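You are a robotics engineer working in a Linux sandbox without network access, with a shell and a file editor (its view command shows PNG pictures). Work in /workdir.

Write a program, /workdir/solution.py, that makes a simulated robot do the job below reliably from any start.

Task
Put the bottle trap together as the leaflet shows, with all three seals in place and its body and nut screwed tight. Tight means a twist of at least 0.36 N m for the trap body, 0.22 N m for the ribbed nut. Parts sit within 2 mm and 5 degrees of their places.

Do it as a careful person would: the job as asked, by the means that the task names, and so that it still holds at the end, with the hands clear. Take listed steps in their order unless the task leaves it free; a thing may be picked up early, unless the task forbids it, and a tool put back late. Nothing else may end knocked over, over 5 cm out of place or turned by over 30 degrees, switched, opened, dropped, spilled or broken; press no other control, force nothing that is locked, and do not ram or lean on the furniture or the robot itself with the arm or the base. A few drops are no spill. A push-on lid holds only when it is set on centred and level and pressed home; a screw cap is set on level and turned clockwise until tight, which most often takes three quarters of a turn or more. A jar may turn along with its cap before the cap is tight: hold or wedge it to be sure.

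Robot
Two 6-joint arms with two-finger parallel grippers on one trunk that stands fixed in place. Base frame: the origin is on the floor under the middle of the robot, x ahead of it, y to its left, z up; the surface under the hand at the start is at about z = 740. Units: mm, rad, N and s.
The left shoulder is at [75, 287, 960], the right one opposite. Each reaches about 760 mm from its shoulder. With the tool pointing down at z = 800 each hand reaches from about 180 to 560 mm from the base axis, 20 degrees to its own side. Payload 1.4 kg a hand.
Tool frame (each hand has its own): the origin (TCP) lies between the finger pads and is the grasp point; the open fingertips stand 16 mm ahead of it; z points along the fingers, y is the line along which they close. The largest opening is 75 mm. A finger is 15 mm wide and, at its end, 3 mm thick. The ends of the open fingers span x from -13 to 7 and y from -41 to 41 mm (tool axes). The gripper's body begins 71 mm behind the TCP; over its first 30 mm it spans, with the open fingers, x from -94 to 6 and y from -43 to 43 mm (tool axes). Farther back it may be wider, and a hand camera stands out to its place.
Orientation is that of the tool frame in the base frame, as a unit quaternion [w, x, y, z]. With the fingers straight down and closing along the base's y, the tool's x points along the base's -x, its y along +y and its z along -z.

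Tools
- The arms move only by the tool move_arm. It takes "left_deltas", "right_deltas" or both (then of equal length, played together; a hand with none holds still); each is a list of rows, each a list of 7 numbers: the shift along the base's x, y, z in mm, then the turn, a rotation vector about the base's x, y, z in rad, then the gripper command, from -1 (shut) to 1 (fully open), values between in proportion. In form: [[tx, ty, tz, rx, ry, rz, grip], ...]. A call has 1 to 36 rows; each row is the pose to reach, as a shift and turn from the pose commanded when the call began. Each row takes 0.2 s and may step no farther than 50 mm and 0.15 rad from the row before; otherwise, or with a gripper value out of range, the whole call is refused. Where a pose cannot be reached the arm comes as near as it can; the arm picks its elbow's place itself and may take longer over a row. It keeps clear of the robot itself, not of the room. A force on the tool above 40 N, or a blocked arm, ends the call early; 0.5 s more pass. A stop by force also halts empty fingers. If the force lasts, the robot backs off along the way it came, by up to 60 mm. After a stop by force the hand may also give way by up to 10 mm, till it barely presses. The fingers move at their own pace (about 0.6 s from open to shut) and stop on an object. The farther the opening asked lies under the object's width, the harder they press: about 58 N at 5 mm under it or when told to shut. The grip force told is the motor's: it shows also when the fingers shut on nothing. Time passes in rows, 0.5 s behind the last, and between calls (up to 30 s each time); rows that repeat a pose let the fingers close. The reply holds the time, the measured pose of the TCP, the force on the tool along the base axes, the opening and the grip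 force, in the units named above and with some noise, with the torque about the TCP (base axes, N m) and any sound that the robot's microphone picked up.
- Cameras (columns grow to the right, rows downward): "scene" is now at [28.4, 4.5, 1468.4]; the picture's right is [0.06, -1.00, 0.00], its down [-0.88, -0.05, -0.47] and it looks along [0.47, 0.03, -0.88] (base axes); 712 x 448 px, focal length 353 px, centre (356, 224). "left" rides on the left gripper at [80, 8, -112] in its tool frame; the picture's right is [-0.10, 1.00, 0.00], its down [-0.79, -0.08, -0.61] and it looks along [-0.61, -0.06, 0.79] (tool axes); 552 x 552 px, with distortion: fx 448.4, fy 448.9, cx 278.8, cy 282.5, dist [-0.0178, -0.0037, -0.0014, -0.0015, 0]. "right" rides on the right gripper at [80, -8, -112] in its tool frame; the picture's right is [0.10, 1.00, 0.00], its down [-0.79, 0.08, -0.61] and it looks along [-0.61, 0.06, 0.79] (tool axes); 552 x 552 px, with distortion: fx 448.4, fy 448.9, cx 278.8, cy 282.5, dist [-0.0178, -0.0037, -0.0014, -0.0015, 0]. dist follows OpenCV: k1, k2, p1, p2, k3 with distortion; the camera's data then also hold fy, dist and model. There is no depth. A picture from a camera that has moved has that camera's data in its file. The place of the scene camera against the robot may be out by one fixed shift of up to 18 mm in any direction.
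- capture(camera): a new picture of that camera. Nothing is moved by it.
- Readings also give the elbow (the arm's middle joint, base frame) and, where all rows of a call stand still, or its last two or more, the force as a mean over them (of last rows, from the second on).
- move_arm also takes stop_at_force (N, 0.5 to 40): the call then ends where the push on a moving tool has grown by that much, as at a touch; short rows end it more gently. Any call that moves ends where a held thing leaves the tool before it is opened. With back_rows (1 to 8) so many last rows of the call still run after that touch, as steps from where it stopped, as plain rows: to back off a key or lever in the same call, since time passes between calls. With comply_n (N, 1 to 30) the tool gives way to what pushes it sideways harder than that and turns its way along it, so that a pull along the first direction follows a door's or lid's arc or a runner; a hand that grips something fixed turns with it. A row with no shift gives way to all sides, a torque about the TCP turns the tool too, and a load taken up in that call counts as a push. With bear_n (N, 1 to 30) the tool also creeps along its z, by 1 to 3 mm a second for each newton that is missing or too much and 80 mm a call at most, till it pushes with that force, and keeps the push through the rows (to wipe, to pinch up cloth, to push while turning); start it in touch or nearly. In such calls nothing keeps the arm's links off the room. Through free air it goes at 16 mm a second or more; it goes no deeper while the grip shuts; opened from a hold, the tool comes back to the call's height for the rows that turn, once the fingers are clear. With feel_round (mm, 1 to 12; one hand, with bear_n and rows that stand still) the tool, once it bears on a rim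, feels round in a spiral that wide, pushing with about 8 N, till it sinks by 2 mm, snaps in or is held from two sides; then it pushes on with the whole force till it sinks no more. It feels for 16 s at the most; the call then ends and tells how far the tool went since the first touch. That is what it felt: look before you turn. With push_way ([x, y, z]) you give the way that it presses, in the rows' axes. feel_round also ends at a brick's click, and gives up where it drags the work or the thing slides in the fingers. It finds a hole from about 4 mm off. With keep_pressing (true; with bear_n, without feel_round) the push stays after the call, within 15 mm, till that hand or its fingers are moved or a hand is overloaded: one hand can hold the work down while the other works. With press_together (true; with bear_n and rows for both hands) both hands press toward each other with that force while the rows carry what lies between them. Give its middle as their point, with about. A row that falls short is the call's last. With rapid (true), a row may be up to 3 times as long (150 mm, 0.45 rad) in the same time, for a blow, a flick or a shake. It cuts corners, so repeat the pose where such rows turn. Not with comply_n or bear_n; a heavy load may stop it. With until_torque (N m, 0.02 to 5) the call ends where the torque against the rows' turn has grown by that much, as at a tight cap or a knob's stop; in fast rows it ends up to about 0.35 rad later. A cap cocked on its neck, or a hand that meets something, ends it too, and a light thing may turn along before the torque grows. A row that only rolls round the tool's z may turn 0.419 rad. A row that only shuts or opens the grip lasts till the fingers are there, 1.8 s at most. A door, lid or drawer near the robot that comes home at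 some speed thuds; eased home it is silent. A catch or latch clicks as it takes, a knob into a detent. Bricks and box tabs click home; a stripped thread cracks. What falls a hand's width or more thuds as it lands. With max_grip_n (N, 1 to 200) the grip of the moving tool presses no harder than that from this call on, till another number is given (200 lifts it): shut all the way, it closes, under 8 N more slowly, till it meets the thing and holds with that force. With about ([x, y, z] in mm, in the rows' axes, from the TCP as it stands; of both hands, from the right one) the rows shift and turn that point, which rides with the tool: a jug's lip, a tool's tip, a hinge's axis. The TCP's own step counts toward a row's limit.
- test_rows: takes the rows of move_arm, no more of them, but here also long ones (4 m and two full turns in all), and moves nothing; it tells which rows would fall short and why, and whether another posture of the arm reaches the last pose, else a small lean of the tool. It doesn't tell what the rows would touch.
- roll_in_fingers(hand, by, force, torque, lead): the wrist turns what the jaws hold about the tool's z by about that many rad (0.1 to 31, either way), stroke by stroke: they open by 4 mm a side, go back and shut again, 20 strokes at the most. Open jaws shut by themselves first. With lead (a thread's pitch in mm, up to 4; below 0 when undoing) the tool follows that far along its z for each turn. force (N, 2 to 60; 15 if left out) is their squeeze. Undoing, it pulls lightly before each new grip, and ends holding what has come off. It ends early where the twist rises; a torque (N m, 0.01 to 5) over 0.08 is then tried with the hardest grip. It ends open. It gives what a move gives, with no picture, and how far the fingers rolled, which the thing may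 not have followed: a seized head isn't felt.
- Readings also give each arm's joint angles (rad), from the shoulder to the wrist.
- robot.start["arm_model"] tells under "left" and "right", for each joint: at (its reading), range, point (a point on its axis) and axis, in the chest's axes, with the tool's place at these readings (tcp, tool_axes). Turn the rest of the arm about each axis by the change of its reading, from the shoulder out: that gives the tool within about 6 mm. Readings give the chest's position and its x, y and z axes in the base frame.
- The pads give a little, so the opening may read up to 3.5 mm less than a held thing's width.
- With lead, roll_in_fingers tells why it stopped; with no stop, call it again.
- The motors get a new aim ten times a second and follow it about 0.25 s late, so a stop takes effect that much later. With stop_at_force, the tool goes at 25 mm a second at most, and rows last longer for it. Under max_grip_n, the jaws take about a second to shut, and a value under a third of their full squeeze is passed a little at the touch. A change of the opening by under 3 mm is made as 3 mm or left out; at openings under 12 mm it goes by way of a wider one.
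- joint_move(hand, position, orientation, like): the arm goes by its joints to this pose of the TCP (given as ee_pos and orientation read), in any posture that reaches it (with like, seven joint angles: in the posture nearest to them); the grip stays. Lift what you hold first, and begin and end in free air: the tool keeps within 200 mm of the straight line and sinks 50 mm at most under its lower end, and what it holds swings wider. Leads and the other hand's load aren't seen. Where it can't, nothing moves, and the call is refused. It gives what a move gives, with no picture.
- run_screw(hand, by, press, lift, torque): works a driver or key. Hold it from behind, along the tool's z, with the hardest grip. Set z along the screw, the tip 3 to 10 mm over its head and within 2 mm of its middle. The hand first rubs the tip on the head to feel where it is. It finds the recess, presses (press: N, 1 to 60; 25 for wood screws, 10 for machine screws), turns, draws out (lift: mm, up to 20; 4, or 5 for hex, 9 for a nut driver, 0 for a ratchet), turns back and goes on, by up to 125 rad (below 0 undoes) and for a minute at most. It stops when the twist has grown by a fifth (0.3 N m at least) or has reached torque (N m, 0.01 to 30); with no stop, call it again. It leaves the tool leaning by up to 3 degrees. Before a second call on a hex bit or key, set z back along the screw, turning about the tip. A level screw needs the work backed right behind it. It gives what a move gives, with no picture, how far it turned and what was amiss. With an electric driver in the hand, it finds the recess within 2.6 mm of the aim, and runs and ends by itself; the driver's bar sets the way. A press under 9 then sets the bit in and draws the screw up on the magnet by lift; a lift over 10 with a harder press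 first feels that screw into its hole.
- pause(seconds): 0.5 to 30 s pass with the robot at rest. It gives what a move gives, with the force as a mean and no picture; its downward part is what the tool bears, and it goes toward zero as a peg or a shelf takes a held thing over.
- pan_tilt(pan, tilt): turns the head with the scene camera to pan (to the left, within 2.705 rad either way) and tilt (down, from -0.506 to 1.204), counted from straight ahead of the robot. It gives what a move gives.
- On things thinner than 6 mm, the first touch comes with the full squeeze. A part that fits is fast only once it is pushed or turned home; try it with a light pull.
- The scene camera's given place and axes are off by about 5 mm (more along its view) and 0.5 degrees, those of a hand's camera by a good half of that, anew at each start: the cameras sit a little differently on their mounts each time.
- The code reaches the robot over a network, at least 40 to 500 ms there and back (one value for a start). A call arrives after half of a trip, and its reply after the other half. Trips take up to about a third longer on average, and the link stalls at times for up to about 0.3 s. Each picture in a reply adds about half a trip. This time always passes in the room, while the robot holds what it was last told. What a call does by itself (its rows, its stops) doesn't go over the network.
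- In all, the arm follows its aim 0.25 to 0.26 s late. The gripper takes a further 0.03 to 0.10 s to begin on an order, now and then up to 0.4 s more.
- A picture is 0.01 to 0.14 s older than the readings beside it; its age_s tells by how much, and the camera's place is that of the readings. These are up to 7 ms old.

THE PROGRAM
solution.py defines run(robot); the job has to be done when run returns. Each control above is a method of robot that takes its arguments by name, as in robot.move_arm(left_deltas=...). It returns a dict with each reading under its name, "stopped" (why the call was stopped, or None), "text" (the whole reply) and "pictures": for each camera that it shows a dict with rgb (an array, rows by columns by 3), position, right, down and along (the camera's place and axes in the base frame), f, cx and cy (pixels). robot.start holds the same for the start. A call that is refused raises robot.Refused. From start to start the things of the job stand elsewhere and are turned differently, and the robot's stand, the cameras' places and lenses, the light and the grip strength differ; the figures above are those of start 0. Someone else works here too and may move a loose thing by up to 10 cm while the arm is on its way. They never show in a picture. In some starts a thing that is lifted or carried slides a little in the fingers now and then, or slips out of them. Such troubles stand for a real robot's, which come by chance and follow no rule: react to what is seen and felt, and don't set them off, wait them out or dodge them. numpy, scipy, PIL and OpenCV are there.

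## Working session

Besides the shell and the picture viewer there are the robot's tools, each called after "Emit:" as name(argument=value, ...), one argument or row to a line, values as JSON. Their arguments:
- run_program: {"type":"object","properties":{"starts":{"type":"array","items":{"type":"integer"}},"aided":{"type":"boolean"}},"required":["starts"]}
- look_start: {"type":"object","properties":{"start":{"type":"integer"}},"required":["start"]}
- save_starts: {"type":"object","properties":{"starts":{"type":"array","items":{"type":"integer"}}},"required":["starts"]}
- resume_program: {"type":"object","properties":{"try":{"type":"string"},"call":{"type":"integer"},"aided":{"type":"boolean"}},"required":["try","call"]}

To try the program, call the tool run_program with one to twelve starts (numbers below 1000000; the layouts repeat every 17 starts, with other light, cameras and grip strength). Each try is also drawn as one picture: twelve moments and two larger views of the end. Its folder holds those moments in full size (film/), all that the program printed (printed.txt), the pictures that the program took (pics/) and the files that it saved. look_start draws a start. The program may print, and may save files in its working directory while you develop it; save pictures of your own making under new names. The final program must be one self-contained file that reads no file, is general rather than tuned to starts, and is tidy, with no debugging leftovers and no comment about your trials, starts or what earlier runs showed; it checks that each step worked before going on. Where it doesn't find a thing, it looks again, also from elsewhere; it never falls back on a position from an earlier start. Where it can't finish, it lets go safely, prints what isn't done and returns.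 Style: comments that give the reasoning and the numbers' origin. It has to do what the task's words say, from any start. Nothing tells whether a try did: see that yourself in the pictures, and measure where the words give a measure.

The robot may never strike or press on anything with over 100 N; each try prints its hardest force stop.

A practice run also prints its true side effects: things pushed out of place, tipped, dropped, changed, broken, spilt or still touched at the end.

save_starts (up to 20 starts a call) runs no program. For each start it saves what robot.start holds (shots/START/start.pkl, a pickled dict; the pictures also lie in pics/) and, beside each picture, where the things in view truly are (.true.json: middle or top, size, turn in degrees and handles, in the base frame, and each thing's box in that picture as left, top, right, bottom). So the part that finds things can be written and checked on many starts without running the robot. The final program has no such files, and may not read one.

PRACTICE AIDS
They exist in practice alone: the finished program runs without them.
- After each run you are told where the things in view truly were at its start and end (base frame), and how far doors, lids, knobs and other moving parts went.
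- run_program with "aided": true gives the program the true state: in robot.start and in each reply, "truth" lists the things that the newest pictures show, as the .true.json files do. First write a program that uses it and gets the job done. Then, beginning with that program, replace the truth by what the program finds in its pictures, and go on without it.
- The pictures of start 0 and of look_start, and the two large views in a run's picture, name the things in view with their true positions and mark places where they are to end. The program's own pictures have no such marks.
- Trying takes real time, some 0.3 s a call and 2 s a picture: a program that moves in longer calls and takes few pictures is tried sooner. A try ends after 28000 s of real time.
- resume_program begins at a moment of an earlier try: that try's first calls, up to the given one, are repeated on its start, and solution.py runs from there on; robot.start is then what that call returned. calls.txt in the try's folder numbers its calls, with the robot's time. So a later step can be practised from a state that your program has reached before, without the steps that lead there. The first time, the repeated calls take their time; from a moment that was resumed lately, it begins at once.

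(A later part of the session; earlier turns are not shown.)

```bash
cd /workdir; ls src; wc -l src/*; tail -60 runs/061_start171/log.txt | cut -c1-220
```

```text
a_head.py
b_shapes.py
c_vision.py
d_arm.py
e_world.py
f_rig.py
g_find.py
h_hands.py
i_job.py
j_run.py
   105 src/a_head.py
   232 src/b_shapes.py
   232 src/c_vision.py
    84 src/d_arm.py
   206 src/e_world.py
   314 src/f_rig.py
   292 src/g_find.py
   340 src/h_hands.py
   700 src/i_job.py
     7 src/j_run.py
  2512 total
[321 693/1154] looks [('body', [0.62, 0.55]), ('cone', [0.92, 0.79])]
[321 693/1154] end cone 4.42 0.35
[321 693/1154] align cone [ 3.2 -2.  43.4] [ 3.7 -2.4] [-8.7  6.3]
[327 703/1161] wide cone 0.64 0.91 [ 0.1  1.3 -1.2  2.9  0.2  1.4]
[328 703/1163] outlet 6 9 [-3.5 -1.2 -0.6]
[328 703/1163] looks [('body', [0.61, 0.58]), ('cone', [0.91, 0.73])]
[328 703/1163] end cone 4.6 0.38
[328 703/1163] align cone [ 3.3 -2.1 43.3] [ 3.9 -2.5] [-8.6  6.4]
[329 707/1165] TROUBLE Stuck('the cone could not be centred') False
[329 707/1165] TRUTH cup [351, -5, 777] t0 @329; seal [351, -6, 794] t0 @329; tube [351, -5, 825] t0 @329; cone [352, -8, 880] t11 @329; pipe [436, -248, 791] t0 @329; washer [317, -224, 761] t0 @329; body [361, -14, 836
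[329 707/1165] CHECKPOINT
[330 708/1166] carry cone 1.0
[332 711/1170] wide cone 0.02 0.84 [ -0.3   0.6 -20.8   3.7  10.1   1.9]
[332 711/1170] TROUBLE Stuck('the cone has swung in the fingers') False
[332 711/1170] TRUTH cup [351, -5, 777] t0 @332; seal [351, -6, 794] t0 @332; tube [351, -5, 825] t0 @332; cone [352, -8, 880] t11 @332; pipe [436, -248, 791] t0 @332; washer [317, -224, 761] t0 @332; body [361, -14, 836
[332 711/1170] CHECKPOINT
[333 714/1173] carry cone 0.57
[336 723/1182] wide cone 0.04 0.45 [ 1.2  2.6 -5.8 21.8  2.  -1.1]
[336 723/1182] TROUBLE Stuck('the cone has swung in the fingers') False
[336 723/1182] TRUTH cup [351, -5, 777] t0 @336; seal [351, -6, 794] t0 @336; tube [351, -5, 825] t0 @336; cone [352, -8, 880] t11 @336; pipe [436, -248, 791] t0 @336; washer [317, -224, 761] t0 @336; body [361, -14, 836
[336 723/1182] CHECKPOINT
[337 726/1183] TRUTH cup [351, -5, 777] t0 @337; seal [351, -6, 794] t0 @337; tube [351, -5, 825] t0 @337; cone [352, -8, 880] t11 @337; pipe [436, -248, 791] t0 @337; washer [317, -224, 761] t0 @337; body [361, -14, 836
[337 726/1183] CHECKPOINT
[337 726/1184] carry cone -0.02
[337 726/1184] TROUBLE Stuck('no way to take the cone to its place') False
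[337 726/1184] TRUTH cup [351, -5, 777] t0 @337; seal [351, -6, 794] t0 @337; tube [351, -5, 825] t0 @337; cone [352, -8, 880] t11 @337; pipe [436, -248, 791] t0 @337; washer [317, -224, 761] t0 @337; body [361, -14, 836
[337 726/1184] CHECKPOINT
[338 727/1185] carry cone -0.02
[338 727/1185] TROUBLE Stuck('no way to take the cone to its place') False
[338 727/1185] TRUTH cup [351, -5, 777] t0 @338; seal [351, -6, 794] t0 @338; tube [351, -5, 825] t0 @338; cone [352, -8, 880] t11 @338; pipe [436, -248, 791] t0 @338; washer [317, -224, 761] t0 @338; body [361, -14, 836
[338 727/1185] CHECKPOINT
[339 729/1186] carry cone -0.04
[339 729/1186] TROUBLE Stuck('no way to take the cone to its place') False
[339 729/1186] TRUTH cup [351, -5, 777] t0 @339; seal [351, -6, 794] t0 @339; tube [351, -5, 825] t0 @339; cone [352, -8, 880] t11 @339; pipe [436, -248, 791] t0 @339; washer [317, -224, 761] t0 @339; body [361, -14, 836
[339 729/1186] CHECKPOINT
[340 731/1187] TRUTH cup [351, -5, 777] t0 @340; seal [351, -6, 794] t0 @340; tube [351, -5, 825] t0 @340; cone [352, -8, 880] t11 @340; pipe [436, -248, 791] t0 @340; washer [317, -224, 761] t0 @340; body [361, -14, 836
[340 731/1187] CHECKPOINT
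[340 731/1187] carry cone -0.02
[340 731/1187] TROUBLE Stuck('no way to take the cone to its place') False
[340 731/1187] TRUTH cup [351, -5, 777] t0 @340; seal [351, -6, 794] t0 @340; tube [351, -5, 825] t0 @340; cone [352, -8, 880] t11 @340; pipe [436, -248, 791] t0 @340; washer [317, -224, 761] t0 @340; body [361, -14, 836
[340 731/1187] CHECKPOINT
[341 733/1189] carry cone -0.02
[341 733/1189] TROUBLE Stuck('no way to take the cone to its place') False
[341 733/1189] TRUTH cup [351, -5, 777] t0 @341; seal [351, -6, 794] t0 @341; tube [351, -5, 825] t0 @341; cone [352, -8, 880] t11 @341; pipe [436, -248, 791] t0 @341; washer [317, -224, 761] t0 @341; body [361, -14, 836
[341 733/1189] CHECKPOINT
Traceback (most recent call last):
  File "solution.py", line 2610, in guarded
    try: f(*a,**k)
         ~^^^^^^^^
  File "solution.py", line 2607, in job
    rig.work(); print('undone',rig.undone())
    ~~~~~~~~^^
  File "solution.py", line 2501, in work
    in_a_row = 0 if self.attempt(self.advance) else in_a_row + 1
                    ~~~~~~~~~~~~^^^^^^^^^^^^^^
  File "solution.py", line 2604, in attempt
    if self.troubles>self.most or self.vain_searches>1: raise SystemExit('too many troubles')
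                                                        ^^^^^^^^^^^^^^^^^^^^^^^^^^^^^^^^^^^^^
SystemExit: too many troubles
```

```bash
cd /workdir; cat src/h_hands.py
```

```text
# ---------------------------------------------------------------------------------------------------------------
# Picking up and setting down.

STANDOFF = pose(-50 * Z)  # from here the tool comes in along its fingers


class Grasp:
    """How the fingers take a part: they close across its axis, or on a ring's wall at that radius, with their
    lowest corner at height tip. It lists the tool's poses in the part's axes, by tilt and by roll."""

    def __init__(self, tip, width, force, wall=0.0, play=14.0):
        self.tip, self.width, self.force, self.opening = tip, width, force, min(75.0, width + play)
        self.wall, self.span = wall, (self.width, self.opening)
        kinds = [(side, k * 15 * DEG) for side in sorted({wall, -wall}) for k in range(-11, 13)]
        self.tilts = np.array(kinds)[:, 1:]
        # The pads' ends are 14 mm squares, 9 mm ahead of the TCP.
        self.poses = np.array([ROLLS @ pose((0, side, tip + 7 * (abs(np.sin(tilt)) + abs(np.cos(tilt)))),
                                            turn(Y * tilt) @ DOWN) @ pose(-9 * Z) for side, tilt in kinds])
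        self.plumb, self.level = self.poses[11, 0], self.poses[17]  # tilted by 0 and by 90 degrees


# The first grasp is the one to fit the part with. The others are for laying a long part elsewhere, and for a flat one
# that lies upside down.
GRASPS = {
    "cup": [Grasp(5.0, 60.0, 20)],
    "seal": [Grasp(-3.0, 3.4, 20, wall=28.35)],
    "body": [Grasp(28.0, 44.4, 50, play=20), Grasp(-41.0, 60.0, 50, play=20)],
    "tube": [Grasp(41.0, 37.4, 30, play=20), Grasp(-15.0, 31.7, 30, play=20), Grasp(-38.0, 31.7, 30, play=20)],
    "cone": [Grasp(0.0, 5.5, 20, wall=19.25), Grasp(-10.8, 5.5, 20, wall=19.25)],
    "nut": [Grasp(-4.0, 52.6, 30), Grasp(-11.0, 52.6, 30)],
    "pipe": [Grasp(28.0, 48.0, 30, play=18), Grasp(-10.0, 31.8, 30, play=20), Grasp(-32.0, 31.8, 30, play=20)],
    "washer": [Grasp(-2.5, 6.6, 20, wall=17.1, play=12)],
}
Plan = collections.namedtuple("Plan", "worth ease hand grasp tool")


def coaxial(T, target):
    """Pose T brought to the target's place and axis, with the least turn."""
    return pose(target[:3, 3], swing(T[:3, 2], target[:3, 2]) @ T[:3, :3])


class Handler(Finder):
    blocked = None  # the part at which no hand could get

    def ease(self, hand, poses, opening, but=()):
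        """How well the arm can stand at these poses: 1 with all the room and leeway wished, under 0 not at all.
        The farther a spot of the arm is from the fingertips, the less surely its place is known."""
        q = hand.solve(poses)
        ease = np.minimum(hand.kin.leeway(q) / 0.25, 1)
        able = ease > 0
        if able.any():
            centres, radii = hand.balls(q[able], opening)
            far = np.linalg.norm(centres - (poses[able] @ [0, 0, 14, 1])[:, None, :3], axis=-1) - opening / 2
            wished = 3 + 0.15 * np.clip(far, 0, 200)
            ease[able] = np.minimum(ease[able], ((self.distance(centres, but) - radii) / wished).min(axis=-1) - 0.25)
        return ease

    def access(self, hand, poses, span, rise, but, wanted=True):
        """The ease of the wanted poses with the fingers at either end of their span, of coming to them along the
        fingers and of rising straight up from them."""
        ease, (shut, wide) = np.where(wanted, np.ones(poses.shape[:-2]), -1.0), span
        for stage, opening in ((raised(poses, 3), wide), (poses @ STANDOFF, wide), (raised(poses, rise), wide),
                               (raised(poses, 3), shut)):
            able = ease > 0
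            if able.any():
                ease[able] = np.minimum(ease[able], self.ease(hand, stage[able], opening, but))
        return ease

    def unhindered(self, part, grasp):
        """Which of a grasp's poses touch the part, and what is built on it, with nothing but the pads."""
        free = np.ones(grasp.poses.shape[:2], bool)
        for opening in grasp.span:
            balls = gripper_balls(opening)
            balls = balls[balls[:, 2] < 0]
            for member in self.family(part):
                poses = inv(member.pose()) @ part.pose() @ grasp.poses[free]
                centres = balls[:, :3] @ poses[:, :3, :3].swapaxes(1, 2) + poses[:, None, :3, 3]
                free[free] = (member.shape.distance(centres) - balls[:, 3]).min(axis=1) > -0.6
        return free

    def any_roll(self, part, T):
        """Whether the part's turn about its axis does not matter at pose T: a lying body needs its outlet sideways."""
        return T[2, 2] > 0.5 or self.parts["body"] not in self.family(part)

    def plans(self, part, sources, targets, rise=25, grasps=1):
        """The best Plan to take the part from each source pose to each target, with so many of its grasps."""
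        family, found = self.family(part), []
        for hand, grasp in itertools.product(self.hands, GRASPS[part.name][:grasps]):
            free = self.unhindered(part, grasp)
            takes = [self.access(hand, T @ grasp.poses, grasp.span, 25, family, free) for T in sources]
            useful = np.max(takes, axis=(0, 2))[:, None] > 0
            leaves = [self.access(hand, T @ grasp.poses, grasp.span, rise, family, useful) for T in targets]
            leaves = [leave.max(axis=1, keepdims=True) if self.any_roll(part, T) else leave
                      for leave, T in zip(leaves, targets)]
            found.append([])
            for source, take in zip(sources, takes):
                # Between equals: straight on the part's axis, which holds it best, and far from the joints' ends.
                leeway = hand.kin.leeway(hand.solve(source @ grasp.poses))
                liking = 0.1 * np.clip(leeway, 0, 1) - 0.25 * np.abs(grasp.tilts)
                for leave in leaves:
                    ease = np.minimum(take, leave)
                    worth = np.where(ease > 0, ease + 0.05 * (take + leave) + liking * np.minimum(2 * ease, 1), -1)
                    k = np.unravel_index(worth.argmax(), worth.shape)
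                    found[-1].append(Plan(worth[k], ease[k], hand, grasp, grasp.poses[k]))
        return [max(rivals, key=lambda plan: plan.worth) for rivals in zip(*found)]

    def room(self, part, points, over=-np.inf):
        """From points to the other parts that lie about, seen from above, or to what of them is over this height."""
        skin = self.skin([other for other in self.parts.values()
                          if other.root() is not part.root() and other.root().parent is GROUND], GROUND)
        return np.linalg.norm(points[:, None, :2] - skin[skin[:, 2] > over, :2], axis=2).min(axis=1, initial=200)

    def margin(self, part, points):
        """From points to the nearest of the board's edges, its fittings and the other parts, seen from above."""
        local = moved(inv(self.board.pose()), points) * [1, 1, 0]
        return np.min([(BOARD.HALF - np.abs(local[:, :2])).min(axis=1) - 3, BOARD.fittings_distance(local),
                       self.room(part, points)], axis=0)

    def spots(self, part, radius, count):
        """Some places on the bare board for a thing of this radius, the roomiest first."""
        points = moved(self.board.pose(), grid(*BOARD.HALF, 10))
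        points = points[self.margin(part, points) > radius + 12]
        # Both arms work best about 300 mm ahead of their shoulders.
        liking = (np.minimum(self.room(part, points) - radius, 70)
                  - 0.1 * np.hypot(points[:, 0] - 370, np.abs(points[:, 1]) - 200))
        chosen = []
        for point in points[np.argsort(-liking)]:
            if len(chosen) < count and all(np.linalg.norm(point - other) > 45 for other in chosen):
                chosen.append(point)
        return chosen

    def stops(self, part, standing, lying=0):
        """Poses in which the part could be left on the board, at so many places standing and so many lying."""
        skin = self.skin(self.family(part), part)
        stops = [pose(spot - skin[:, 2].min() * Z) for spot in self.spots(part, 32, standing)]
        if part.shape.half > 20:  # long enough to lie still on its side
            now = part.pose()[:3, :3]
            flat = swing(now[:, 2], now[:, 2] * [1, 1, 0] + 0.01 * X) @ now
            middle = (skin[:, 2].min() + skin[:, 2].max()) / 2
            laid = [pose(spot - (skin @ flat[2]).min() * Z, R @ flat) @ pose(-middle * Z)
                    for spot in self.spots(part, 45, lying) for R in yaws(8)]
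            stops += [T for T in laid if self.margin(part, moved(T, skin)).min() > 10]
        if not stops:
            raise Stuck("no room on the board for the " + part.name)
        return np.array(stops)

    def settle(self, hand, T, tolerance, back=Z):
        """Go to pose T. Every move ends about 0.5 mm off by chance, so hop back and in till one ends near enough."""
        self.glide(hand, T)
        for _ in range(4):
            miss = ((hand.pose() - T) @ [0, 0, 10, 1])[:3]
            if np.linalg.norm(miss - 0.5 * (miss @ back) * back) < tolerance:
                return
            self.glide(hand, pose(6 * back) @ T, T, speed=40)

    def holder(self, part):
        return next((hand for hand in self.hands if hand.load and hand.load.root() is part.root()), None)

    def lose(self, part):
        """The part is not where it should be; unless a hand has it, it will have to be found."""
        if not self.holder(part):
            root = part.root()
            root.hang(GROUND, 0)
            root.found, root.standing, root.lost_at = False, False, part.pose()[:3, 3]
        return Stuck("the %s is not where it was" % part.name)

    def hindered(self, part):
        self.blocked = part
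        return Stuck("no hand can take the %s as it should" % part.name)

    def close_in(self, hand, part, grasp, tool, then=()):
        """Bring the open fingers round the part, to this pose of the tool in its axes."""
        hand.grip = grasp.opening / 37.5 - 1
        planned, T = part.pose(), part.pose() @ tool
        if not self.travel(hand, [hand.solve(T @ STANDOFF)], [T, *then], first=not self.holder(part)):
            raise Stuck("no way to the " + part.name)
        for standoff, tolerance in ((22, 2.5), (0, 0.8 if grasp.width < 10 else 1.5)):
            self.jolt(part, 1.5, 2)
            seen = self.look(hand.name, part)
            self.log("close in", part.name, seen[part])
            if not any(seen[member] for member in self.family(part)):
                raise self.lose(part)
            # Pictures hardly tell a part's turn about its own axis, so the tool does not follow that.
            self.settle(hand, coaxial(planned, part.pose()) @ tool @ pose(-standoff * Z), tolerance, -T[:3, 2])

    def clasp(self, hand, part, grasp, force):
        """Shut the fingers and check by their opening that they have the part; the pads give by up to 3.5 mm."""
        self.fingers(hand, 0, max_grip_n=force)
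        self.log("clasp", part.name, hand.opening, self.reply[hand.name + "_finger_force"])
        width = hand.opening
        if not max(grasp.width - 3.5, 0.6) < width < grasp.width + 3.5:
            self.fingers(hand, grasp.opening)
            self.glide(hand, hand.pose() @ STANDOFF)
            self.jolt(part, 4, 5)
            raise Stuck("the fingers missed the " + part.name) if width > 0.6 else self.lose(part)
        hand.load, hand.width = part, width

    def unclasp(self, hand, opening):
        self.relax(hand)
        hand.load = None
        self.fingers(hand, opening)

    def pass_to(self, part, parent):
        """From now on the part moves with this hand or stays on the ground; the change shifts it a little."""
        part.root().hang(parent, 0)
        part.root().standing = False
        self.jolt(part, 1.5, 2.5)

    def swung(self, hand):
        """Look at the held part, and tell whether it has swung by much round the line between the pads."""
        part, before = hand.load, hand.load.pose()
        if self.look(hand.name, part)[part] == 0:
            picture, held = self.picture(hand.name), inv(hand.pose()) @ before
            swings = [pose(9 * Z, turn(Y * degrees * DEG)) @ pose(-9 * Z) for degrees in range(-70, 71, 10)]
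            fits = [match(picture, part.shape, inv(hand.eye.local) @ T @ held, spread_of(2.5, 4)) for T in swings]
            scores = [fit.likeness * (fit.share > 0.3) for fit in fits]
            self.log("swing", part.name, np.argmax(scores) * 10 - 70, np.array(scores) * 10)
            chance = 0.42 if part.shape.paint == "plain" else 0.6  # the most that a wrong pose scores
            if max(scores) > max(chance, 1.5 * np.median(scores)):
                part.root().local = swings[np.argmax(scores)] @ part.root().local
                self.jolt(part, 2.5, 4)
                self.measure(picture, part)
        return angle_between(before[:3, 2], part.pose()[:3, 2]) > 10 * DEG

    def pick(self, part, plan):
        hand = plan.hand
        self.close_in(hand, part, plan.grasp, plan.tool)
        self.clasp(hand, part, plan.grasp, plan.grasp.force)
        self.pass_to(part, hand)
        # What lies under the robot's plate is drawn out as it is lifted.
        out = max(self.STAND[0][1][0] + 15 - self.skin(self.family(part), GROUND)[:, 0].min(), 0)
        self.glide(hand, raised(hand.pose(), 10), pose((out, 0, 25)) @ hand.pose())
        self.swung(hand)
        self.log("held", part.name, gap(inv(plan.tool), inv(hand.pose()) @ part.pose()) / SS)
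        return hand

    def aimed(self, hand, target):
        """The tool's pose that puts what it holds on the target's place and axis."""
        return coaxial(hand.load.pose(), target) @ inv(hand.load.pose()) @ hand.pose()

    def roll_ease(self, hand, target, rise):
        """The tool's poses that put what it holds at the target, all round its axis, and their ease."""
        poses = target @ ROLLS[:None if self.any_roll(hand.load, target) else 1] @ inv(hand.load.pose()) @ hand.pose()
        return poses, self.access(hand, poses, (hand.width, hand.width + 18), rise, self.family(hand.load))

    def carry(self, hand, target, rise):
        """Bring what the hand holds to this height over the target pose. Returns the tool's pose at the target."""
        poses, ease = self.roll_ease(hand, target, rise)
        order = np.argsort(-ease - 0.1 * hand.kin.leeway(hand.solve(poses)))[:np.minimum(np.sum(ease > 0), 3)]
        self.log("carry", hand.load.name, ease.max())
        for T in poses[order]:
            if self.travel(hand, [hand.solve(raised(T, rise))], [T, T @ STANDOFF]):
                self.jolt(hand.load, 1.5, 2.5)
                if self.swung(hand):
                    raise Stuck("the %s has swung in the fingers" % hand.load.name)
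                return T
        raise Stuck("no way to take the %s to its place" % hand.load.name)

    def release(self, hand):
        part = hand.load
        self.unclasp(hand, hand.width + 16)
        self.pass_to(part, GROUND)
        self.glide(hand, hand.pose() @ STANDOFF)

    def set_down(self, hand, target):
        """Put what the hand holds on the board. Aimed 1.5 mm too low, the soft arm leans on it with about 1 N."""
        part = hand.load
        self.carry(hand, target, 25)
        self.glide(hand, raised(self.aimed(hand, target), 4))
        self.glide(hand, raised(self.aimed(hand, target), -1.5), speed=30, free=False)
        self.release(hand)
        seen = self.look(hand.name, part)
        self.log("set down", part.name, seen[part], gap(target, part.pose()) / SS)
        if not any(seen[member] for member in self.family(part)):
            raise self.lose(part)

    def relay(self, part, target, rise):
        """The best place to put the part on its way: the Plan to get it there, the pose, and the ease of both legs."""
        stops = self.stops(part, 6, 4)
        legs = zip(self.plans(part, [part.pose()], stops, grasps=None), self.plans(part, stops, [target], rise), stops)
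        first, second, stop = max(legs, key=lambda leg: min(leg[0].worth, leg[1].worth) + 0.2 * leg[1].worth)
        return first, stop, min(first.ease, second.ease)

    def pick_plan(self, part):
        """The best Plan just to pick the part up."""
        return self.plans(part, [part.pose()], [part.pose()], grasps=None)[0]

    def upside_down(self, part):
        """Whether a flat part's upper side faces the board, or away from the hand that has it."""
        hand = self.holder(part)
        return part.name in ONE_WAY and part.pose()[:3, 2] @ (hand.pose()[:3, 2] if hand else -Z) > 0.5

    def turn_over(self, part):
        """Pick a flat part up and pass it to the other hand, which takes it from its far side, fingers crosswise."""
        plan = None if self.holder(part) else self.pick_plan(part)
        if plan and plan.ease <= 0:
            raise self.hindered(part)
        hand = self.holder(part) or self.pick(part, plan)
        other, grasp, tool = self.other(hand), GRASPS[part.name][0], inv(part.pose()) @ hand.pose()
        # With the tool tilted by more than this, the part could not be set down on the board.
        takes = grasp.poses[(np.abs(grasp.poses[..., :3, 1] @ tool[:3, 1]) < 0.3)
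                            & (grasp.tilts > -50 * DEG) & (grasp.tilts < 35 * DEG)]
        stations = np.array([pose((x, y, 910), turn(-Z * hand.side * way * DEG) @ turn(Y * lean * DEG)) @ ROLLS[::2]
                             for x in (300, 350, 400) for y in (-100, 0, 100) for way in (75, 90, 105, 120)
                             for lean in (90, 110)]).reshape(-1, 4, 4)
        giving = self.access(hand, stations @ tool, (hand.width, hand.width + 18), 0, [part])
        stations, giving = stations[giving > 0.2], giving[giving > 0.2]
        ease = np.minimum(giving, [self.access(other, T @ takes, grasp.span, 0, [part]).max() for T in stations])
        self.log("turn over", part.name, len(ease), ease.max(initial=-9))
        self.park(other)
        if not self.travel(hand, hand.solve(stations[np.argsort(-ease)[:3]] @ tool)):
            raise Stuck("no way to hold the %s up" % part.name)
        self.swung(hand)
        ease = self.access(other, part.pose() @ takes, grasp.span, 0, [part])
        self.close_in(other, part, grasp, takes[np.argmax(ease * (1 + 0.3 * takes[:, 2, 2] ** 2))])
        self.clasp(other, part, grasp, grasp.force)
        self.hand_over(hand)

    def hand_over(self, hand):
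        """Leave what both hands hold to the other one."""
        part = self.other(hand).load
        self.unclasp(hand, min(hand.width + 20, 75))
        self.pass_to(part.root(), self.other(hand))
        self.glide(hand, hand.pose() @ STANDOFF)

    def fetch(self, part, target, rise):
        """Pick the part up so that it can be put at the target; if no hand can do that, by way of another place."""
        plan, = self.plans(part, [part.pose()], [target], rise)
        if plan.ease < 0.3:
            first, stop, ease = self.relay(part, target, rise)
            self.log("relay", part.name, plan.ease, ease, first.hand.name, stop[:3, 3], stop[:3, 2])
            if ease > (plan.ease + 0.1 if plan.ease > 0 else 0):
                self.set_down(self.pick(part, first), stop)
                plan, = self.plans(part, [part.pose()], [target], rise)
        self.log("plan", part.name, plan.ease, plan.hand.name, "tilt", angle_between(plan.tool[:3, 2], -Z) / DEG)
        if plan.ease <= 0:
            raise self.hindered(part)
        return self.pick(part, plan)
```

```bash
cd /workdir; sed -n 1,360p src/i_job.py
```

```text
# ---------------------------------------------------------------------------------------------------------------
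# The job.

# The leaflet's steps 2 to 8, after the cup has been stood up. Heights are those of the part's middle over that of
# its base: where its lower end comes to a narrow mouth, where it rests, and where it ends when screwed down.
# The twists (N m) are those asked for plus 0.2, twice what the joints' friction can add to the reading.
Step = collections.namedtuple("Step", "base mouths rest home twist")
STEPS = {
    "seal": Step("cup", [28.2], 17.4, 17.4, None),
    "body": Step("cup", [70.0], 65.3, 59.5, 0.36 + 0.2),
    "tube": Step("body", [89.5, 73.2], -11.5, -11.5, None),
    "cone": Step("body", [44.8], 41.2, 41.2, None),
    "nut": Step("body", [54.0], 45.6, 38.4, 0.22 + 0.2),
    "pipe": Step("body", [89.0], 69.7, 69.7, None),
    "washer": Step("pipe", [43.6], 38.0, 38.0, None),
}
PITCH = 3.0
# The outlet swings round with a thread that is being started: this far out, and 13 mm over this height.
SWING, TALL = 59.0, BOARD_TOP + 50
HOLD = Grasp(-15.0, 55.5, 200, play=20)  # the cup by its ribs, against the twist


def clockwise(angles):
    return np.array([pose(rotation=turn(-Z * angle)) for angle in angles])


def height_over_cup(name):
    return 0.0 if name == "cup" else STEPS[name].home + height_over_cup(STEPS[name].base)


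def lowest_held(name, tip):
    """How far down a part can be taken: to its rest, unless the fingertips come to the rim of its base before that."""
    return max(STEPS[name].rest - 1, PARTS[STEPS[name].base].half + 1.5 - tip)


class Fitter(Handler):
    def __init__(self, robot):
        super().__init__(robot)
        self.cup = self.parts["cup"]
        # Names of the parts whose threads hold, that are tight, and that have yet to be seen on their seats.
        self.caught, self.tight, self.unchecked = set(), set(), set()
        self.shaken = False

    def base(self, part):
        return self.parts[STEPS[part.name].base]

    def placing(self, part):
        """The part's pose in the axes of its base."""
        return inv(self.base(part).pose()) @ part.pose()

    def undone(self):
        return [name for name, step in STEPS.items() if self.parts[name].parent is not self.parts[step.base]
                or name in self.unchecked or step.twist and name not in self.tight]

    def loose(self):
        """Names of the parts that lie on the assembly with nothing screwed on over them."""
        names = itertools.takewhile(lambda name: name not in self.caught, reversed(STEPS))
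        return {name for name in names if self.parts[name].root() is self.cup}

    def handle(self, part):
        """The part by which this one is carried; for the cup, the uppermost that is screwed to it."""
        screwed = [self.parts[name] for name in STEPS if name in self.caught and part is self.cup]
        return screwed[-1] if screwed else part

    def pin(self, frame, reference, T, shifts, tilt):
        """Take in, as if measured, that the frame has about this place and axis in the reference's axes."""
        seen = coaxial(self.world.relative(frame, reference)[0], T)
        self.world.observe(frame, reference, seen, np.linalg.inv(spread_of(shifts, (tilt, tilt, 1000))))

    # -- Where to build

    def arc(self, hand, part, T, tool):
        """The tool's poses on the longest arc through which the hand can turn the part at pose T clockwise."""
        poses = T @ clockwise(np.arange(0, 4 * np.pi, 0.1)) @ tool
        able = self.ease(hand, poses, GRASPS[part.name][0].opening, [part, *self.family(self.cup)]) > 0.2
        return max(np.split(poses, np.flatnonzero(~able)), key=len)[1:]

    def due(self):
        """The parts to be fitted before the assembly is moved again, which is when one has been screwed on."""
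        names = self.undone()
        last = next((k for k, name in enumerate(names) if STEPS[name].twist), len(names))
        return [self.parts[name] for name in names[:last + 1]]

    def turn_worth(self, site):
        """How much of the wrist's 3.8 rad could be used to start the next thread with the cup at this pose."""
        part = self.due()[-1]
        if not STEPS[part.name].twist:
            return 0.0
        T = raised(site, height_over_cup(part.name) + 25)  # it is lifted after the turn
        return min(max(len(self.arc(hand, part, T, GRASPS[part.name][0].plumb)) for hand in self.hands) / 10, 3.8)

    def fetch_worth(self, site):
        """How well the parts that are due could be taken, and be fitted from there, with the cup at this pose."""
        truly, worth = (self.cup.parent, self.cup.local), 0.0
        self.cup.parent, self.cup.local = GROUND, site
        for part in self.due():
            step = STEPS[part.name]
            low = lowest_held(part.name, GRASPS[part.name][0].tip) + 2
            if part.root() is not self.cup:
                target = raised(site, height_over_cup(step.base) + low)
                plan, = self.plans(part, [part.pose()], [target], step.mouths[0] + 20 - low)
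                take = plan.ease if plan.ease > 0.3 else self.pick_plan(part).ease
                worth += np.clip(plan.worth, 0, 0.8) + 6 * np.clip(take, 0, 0.3)
        self.cup.parent, self.cup.local = truly
        return worth

    def upright(self):
        tilt = angle_between(self.board.pose()[:3, 2], self.cup.pose()[:3, 2])
        return self.cup.known and not self.holder(self.cup) and tilt < 8 * DEG

    def inside(self):
        """How far the cup's axis is inside the board's edge."""
        return (BOARD.HALF - np.abs(inv(self.board.pose()) @ self.cup.pose())[:2, 3]).min()

    def teeters(self):
        """Whether the cup overhangs the edge, where the body's outlet would pull it over, and can still be moved."""
        return 0 < self.inside() < 22 and self.loose() <= {"seal"}

    def stand_up(self):
        """Have the cup stand, with what is on it, where there is room and the next parts can be fitted."""
        hand, upright = self.holder(self.cup), self.upright()
        if upright and not self.teeters() and (self.loose() or any(each.load for each in self.hands)):
            return self.stands()  # moving it would spill what lies loose on it, or keep a busy hand waiting
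        if not hand:
            self.put_down()
        handle = hand.load if hand else self.handle(self.cup)
        lift = (inv(self.cup.pose()) @ handle.pose())[2, 3]
        sites = self.stops(self.cup, 24)
        if hand:
            ease = np.array([self.roll_ease(hand, T, 25)[1].max() for T in raised(sites, lift)])
        else:
            ease = np.array([plan.ease for plan in self.plans(handle, [handle.pose()], raised(sites, lift))])
        worth = 3 * np.clip(ease, 0, 0.5) - 10 * (ease < 0.05)
        if upright and self.inside() > 35:  # staying is a little better than any move
            sites, worth = np.r_[sites, [self.cup.pose()]], np.r_[worth, 1.8]
        # Near the robot's middle line the second hand can come to look on.
        worth += np.minimum(self.room(self.cup, sites[:, :3, 3]), 100) / 70 - np.abs(sites[:, 1, 3]) / 300
        worth -= np.clip(SWING + 16 - self.room(self.cup, sites[:, :3, 3], TALL), 0, 30) / 6
        worth += [self.turn_worth(site) for site in sites]
        best = max(np.argsort(-worth)[:6], key=lambda k: worth[k] + self.fetch_worth(sites[k]))
        self.log("site", sites[best, :3, 3], self.room(self.cup, sites[best, None, :3, 3]), self.room(self.cup, sites[best, None, :3, 3], TALL), best, len(ease), worth[best])
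        if best < len(ease):
            target = raised(sites[best], lift)
            self.set_down(hand or self.fetch(handle, target, 25), target)
            self.unchecked |= self.loose()
        self.stands()

    def stands(self):
        """The cup is seen to stand; the board tells its height and tilt better than any picture."""
        here = inv(self.board.pose()) @ self.cup.pose()
        if not self.upright():
            raise Stuck("the cup does not stand")
        floor = min((0, TABLE - BOARD_TOP), key=lambda height: abs(here[2, 3] - self.cup.shape.half - height))
        self.pin(self.cup, self.board, pose((*here[:2, 3], floor + self.cup.shape.half)), (1000, 1000, 0.4), 0.2)
        self.cup.standing = not self.teeters()

    # -- Putting a part on

    def watch(self, hand, target, then=(), eye=None):
        """Bring the other hand's camera to look on. A camera judges depth poorly, so it goes to stand at right
        angles to this eye, or else to the working hand's."""
        other = self.other(hand)
        side = unit(np.cross(Z, (eye or hand.eye).pose()[:3, 3] - target))
        wish, stances = [0.6 * Z + side, 0.6 * Z - side], [hand.q, *(hand.solve(T) for T in then)]
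        self.travel(other, self.viewpoints(other, target, (255, 290, 330, 380), wish, stances), first=False)

    def look_twice(self, hand, *things):
        """Look with both hands' cameras. Returns the better quality of each part."""
        views = [self.look(each.name, *things) for each in (self.other(hand), hand)]
        self.log("looks", [(thing.name, [view[thing] and round(view[thing], 2) for view in views]) for thing in things])
        return {part: max(view[part] or 0 for view in views) for part in views[0]}

    def aimed_over(self, hand, height):
        """The tool's pose that has its part on the axis of that part's base, at this height."""
        return self.aimed(hand, self.base(hand.load).pose() @ pose(height * Z))

    def lower_end(self, part):
        """How far the part's lower end is off the axis of its base, and the standard deviation of that."""
        T, spread = self.world.expect(part, self.base(part))
        end = pose(-part.shape.half * Z)
        rate = adjoint(inv(end))[:2]
        return np.hypot(*(T @ end)[:2, 3]), np.sqrt(np.linalg.eigvalsh(rate @ spread @ rate.T)[-1])

    def align(self, hand, height):
        """Hold the part over its base at this height, centred to 0.8 mm: the closest fits have about that play.
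        If the arm's scatter will not allow that, a little more has to do."""
        part, base, other = hand.load, self.base(hand.load), self.other(hand)
        for allowed in (0.8, 0.8, 0.8, 1.0, 1.2, 1.4, 1.6):
            self.jolt(base, 1, 1)
            self.jolt(part, 1, 1.5)
            seen = self.look_twice(hand, base, part)
            if not any(seen[member] for member in self.family(base)):
                raise self.lose(base)
            self.log("end", part.name, *self.lower_end(part))
            # The hand's own camera may not see the end of a long part, and one view alone errs by up to 5 mm.
            if self.lower_end(part)[1] > 0.75 and self.placing(part)[2, 3] < height + 8:
                self.watch(hand, base.top(), [self.aimed_over(hand, self.lowest(hand))], other.eye)
                self.look(other.name, base, part)
                self.log("second", part.name, *self.lower_end(part), (other.eye.pose() - base.pose())[:3, 3])
            T = self.placing(part)
            self.log("align", part.name, T[:3, 3], (T @ [0, 0, -part.shape.half, 1])[:2], T[:2, 2] / DEG)
            centred = self.lower_end(part)[0] < allowed and T[2, 2] > np.cos(1.5 * DEG)
            if seen[part] and centred and T[2, 3] < height + 2:
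                return
            if seen[part]:
                self.settle(hand, self.aimed_over(hand, height), 0.6)
        raise Stuck("the %s could not be centred" % part.name)

    def lower(self, hand, height):
        """Take the part down to this height. Tells whether it got there; on a rim the soft arm just lags behind."""
        self.glide(hand, self.aimed_over(hand, height), speed=30, free=False)
        self.log("lower", hand.load.name, height, self.placing(hand.load)[:3, 3], hand.force)
        return self.placing(hand.load)[2, 3] < height + 4

    def rock(self, hand, height, radius, degrees):
        """Aimed 4 mm under this height, the part's end goes three times round a circle, leaning outward."""
        part, a = hand.load, np.arange(1, 25) * np.pi / 4
        ways = np.c_[np.cos(a), np.sin(a), 0 * a] * np.minimum(np.minimum(a, 2 * (a[-1] - a)) / 4, 1)[:, None]
        end = self.base(part).pose() @ pose((height - 4 - part.shape.half) * Z)
        poses = [end @ pose(radius * way, turn(degrees * DEG * np.cross(Z, way))) @ pose(part.shape.half * Z)
                 for way in ways]
        self.drive({hand: hand.solve(np.array([self.aimed(hand, T) for T in poses]))})

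    def wiggle(self, hand, mouth):
        """Feel for the mouth on whose rim the part stands, and tell whether it went in."""
        part = hand.load
        self.rock(hand, mouth, 2, 3)
        self.jolt(self.base(part), 2, 1)
        self.look_twice(hand, self.base(part), part)
        self.log("wiggle", part.name, mouth, self.placing(part)[:3, 3])
        return self.placing(part)[2, 3] < mouth - 2

    def lowest(self, hand):
        """How far down the part can be taken, as it sits in the fingers."""
        corners = np.array([(x, y * hand.opening / 2, 16) for x in (-7, 7) for y in (-1, 1)])
        return lowest_held(hand.load.name, moved(inv(hand.load.pose()) @ hand.pose(), corners)[:, 2].min())

    def insert(self, hand):
        """Bring the part through each mouth and as far down as the fingers can go."""
        name, mouths = hand.load.name, STEPS[hand.load.name].mouths
        if self.lowest(hand) > mouths[0]:  # a ring that has to fall all the way
            return self.align(hand, self.lowest(hand) + 0.5)
        for mouth in mouths:
            for _ in range(3):
                self.align(hand, mouth + 4.5)
                if self.lower(hand, max(mouth - 8, self.lowest(hand))) or self.wiggle(hand, mouth):
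                    break
                self.glide(hand, self.aimed_over(hand, mouth + 4.5), speed=30)
            else:
                raise Stuck("the %s does not go in" % name)
        if self.placing(hand.load)[2, 3] > self.lowest(hand) + 4 and not self.lower(hand, self.lowest(hand)):
            raise Stuck("the %s does not go down" % name)

    def put_on(self, part):
        base, low = self.base(part), lowest_held(part.name, GRASPS[part.name][0].tip) + 2
        rise = STEPS[part.name].mouths[0] + 20 - low
        hand = self.holder(part) or self.fetch(part, raised(base.pose(), low), rise)
        T = self.carry(hand, raised(base.pose(), low), rise)
        self.watch(hand, base.top(), [T, T @ STANDOFF])
        try:
            self.insert(hand)
        except Stuck:
            if hand.holds():
                self.glide(hand, raised(hand.pose(), max(low + rise - self.placing(part)[2, 3], 5)), speed=30)
            raise
        self.leave(hand)
        self.check_seat(hand, part)

    def leave(self, hand):
        """Let go of the part on its base and draw back. A ring can stay wedged on the finger that was in it, and is
        then put back and pried off against its base."""
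        part, base = hand.load, self.base(hand.load)
        on_finger = pose(8 * np.sign(part.local[1, 3]) * Y) @ part.local
        self.unclasp(hand, hand.width + 16)
        for _ in range(3):
            self.deposit(part)
            self.glide(hand, hand.pose() @ STANDOFF)
            if not GRASPS[part.name][0].wall:
                return
            fit = match(self.picture(hand.name), part.shape, inv(hand.eye.local) @ on_finger, spread_of(1, 3))
            self.log("clings", part.name, fit.quality)
            if fit.quality < 0.5:
                return
            hand.load = part
            part.reset(hand, hand.eye.local @ fit.pose, spread_of(1, 2))
            self.unchecked.discard(part.name)
            self.jolt(base, 5, 0)  # it may have been dragged along
            self.insert(hand)
            self.rock(hand, self.lowest(hand) - 2, 0, 6)
            hand.load = None
        self.deposit(part)

    def deposit(self, part):
        part.hang(self.base(part), 0)
        self.unchecked.add(part.name)

    def look_on(self, part, distance=210):
        """Bring both cameras to the part. Returns the nearer hand, which looks at it from 40 degrees off its axis."""
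        target = part.top()
        hand = max(self.hands, key=lambda hand: hand.side * target[1])
        self.travel(hand, self.viewpoints(hand, target, (distance, distance + 50), Z - 0.8 * X))
        self.watch(hand, target)
        return hand

    def seated(self, hand, part):
        """Whether the part is seen on its seat; it may be anywhere between there and where it was left."""
        base, T, rest = self.base(part), self.placing(part), STEPS[part.name].rest
        spread = spread_of((1.5, 1.5, 1.5 + abs(T[2, 3] - rest) / 2), (4, 4, 5))
        part.reset(base, between(T, coaxial(T, pose(rest * Z)), 0.7), spread)
        part.hang(GROUND, 0)
        self.unchecked.discard(part.name)
        self.jolt(base, 1.5, 2)
        # The tube vanishes in the body, so there only a clear sight of its flange above the rim speaks against it.
        hidden = part.name == "tube"
        seen = self.look_twice(hand, base) if hidden else self.look_twice(hand, base, part)
        T = self.placing(part)
        self.log("seat", part.name, seen[part], T[:3, 3] - rest * Z, T[:2, 2] / DEG)
        if not any(seen[member] for member in self.family(base)):
            if not seen[part]:
                self.deposit(part)
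            raise self.lose(base)
        if hidden:
            return seen[part] < 0.55 or T[2, 3] < rest + 13
        if not seen[part]:
            raise self.lose(part)
        return np.linalg.norm(T[:3, 3] - rest * Z) < 3 and T[2, 2] > np.cos(6 * DEG)

    def check_seat(self, hand, part):
        """A part that is not on its seat will be picked up again, unless it is a ring that two strokes bring home."""
        strokes = 2 * (GRASPS[part.name][0].wall > 0)
        while not self.seated(hand, part):
            # A washer that overhangs the rim only rocks under the fingertips.
            if not strokes or np.hypot(*self.placing(part)[:2, 3]) > (10 if part.name == "seal" else 4):
                raise Stuck("the %s is not on its seat" % part.name)
            hand, strokes = self.stroke(part), strokes - 1
        seat = coaxial(self.placing(part), pose(STEPS[part.name].rest * Z))
        part.reset(self.base(part), seat, spread_of((0.4, 0.4, 0.5), (0.7, 0.7, 3)))
        self.unchecked.clear()  # what lies under it is in place too

    def stroke(self, part):
        """Press shut fingertips on the side of a cocked ring that hangs on the rim, and draw it off: outward for the
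        seal, which goes round its neck, and inward for the others. Returns the hand that did it."""
        base, T, wall = self.base(part), self.placing(part), GRASPS[part.name][0].wall
        outward = 1 if part.name == "seal" else -1
        high = base.pose()[:3, :2] @ unit(-wall * T[:2, 2] - outward * T[:2, 3])
        axis = part.pose()[:3, 2]
        top = part.top() + wall * unit(high - (high @ axis) * axis)
        tilts = np.arange(-45, 46, 15) * DEG
        poses = np.array([pose(top) @ ROLLS @ pose(rotation=DOWN @ turn(Y * tilt)) @ pose((7 * np.sign(tilt), 0, -16))
                          for tilt in tilts])
        liking = 0.3 * np.abs(poses[..., :3, 1] @ high) - 0.2 * np.abs(tilts)[:, None]  # narrow side to the rim
        options = []
        for hand in self.hands:
            ease = self.access(hand, raised(poses, 5), (0, 0), 25, [part], not hand.load)
            worth = np.where(ease > 0, ease + liking, -1)
            options.append((worth.max(), hand, poses.reshape(-1, 4, 4)[worth.argmax()]))
        worth, hand, T = max(options, key=lambda option: option[0])
        self.log("stroke", part.name, hand.name, worth, high, T[:3, 1], T[:3, 2])
```

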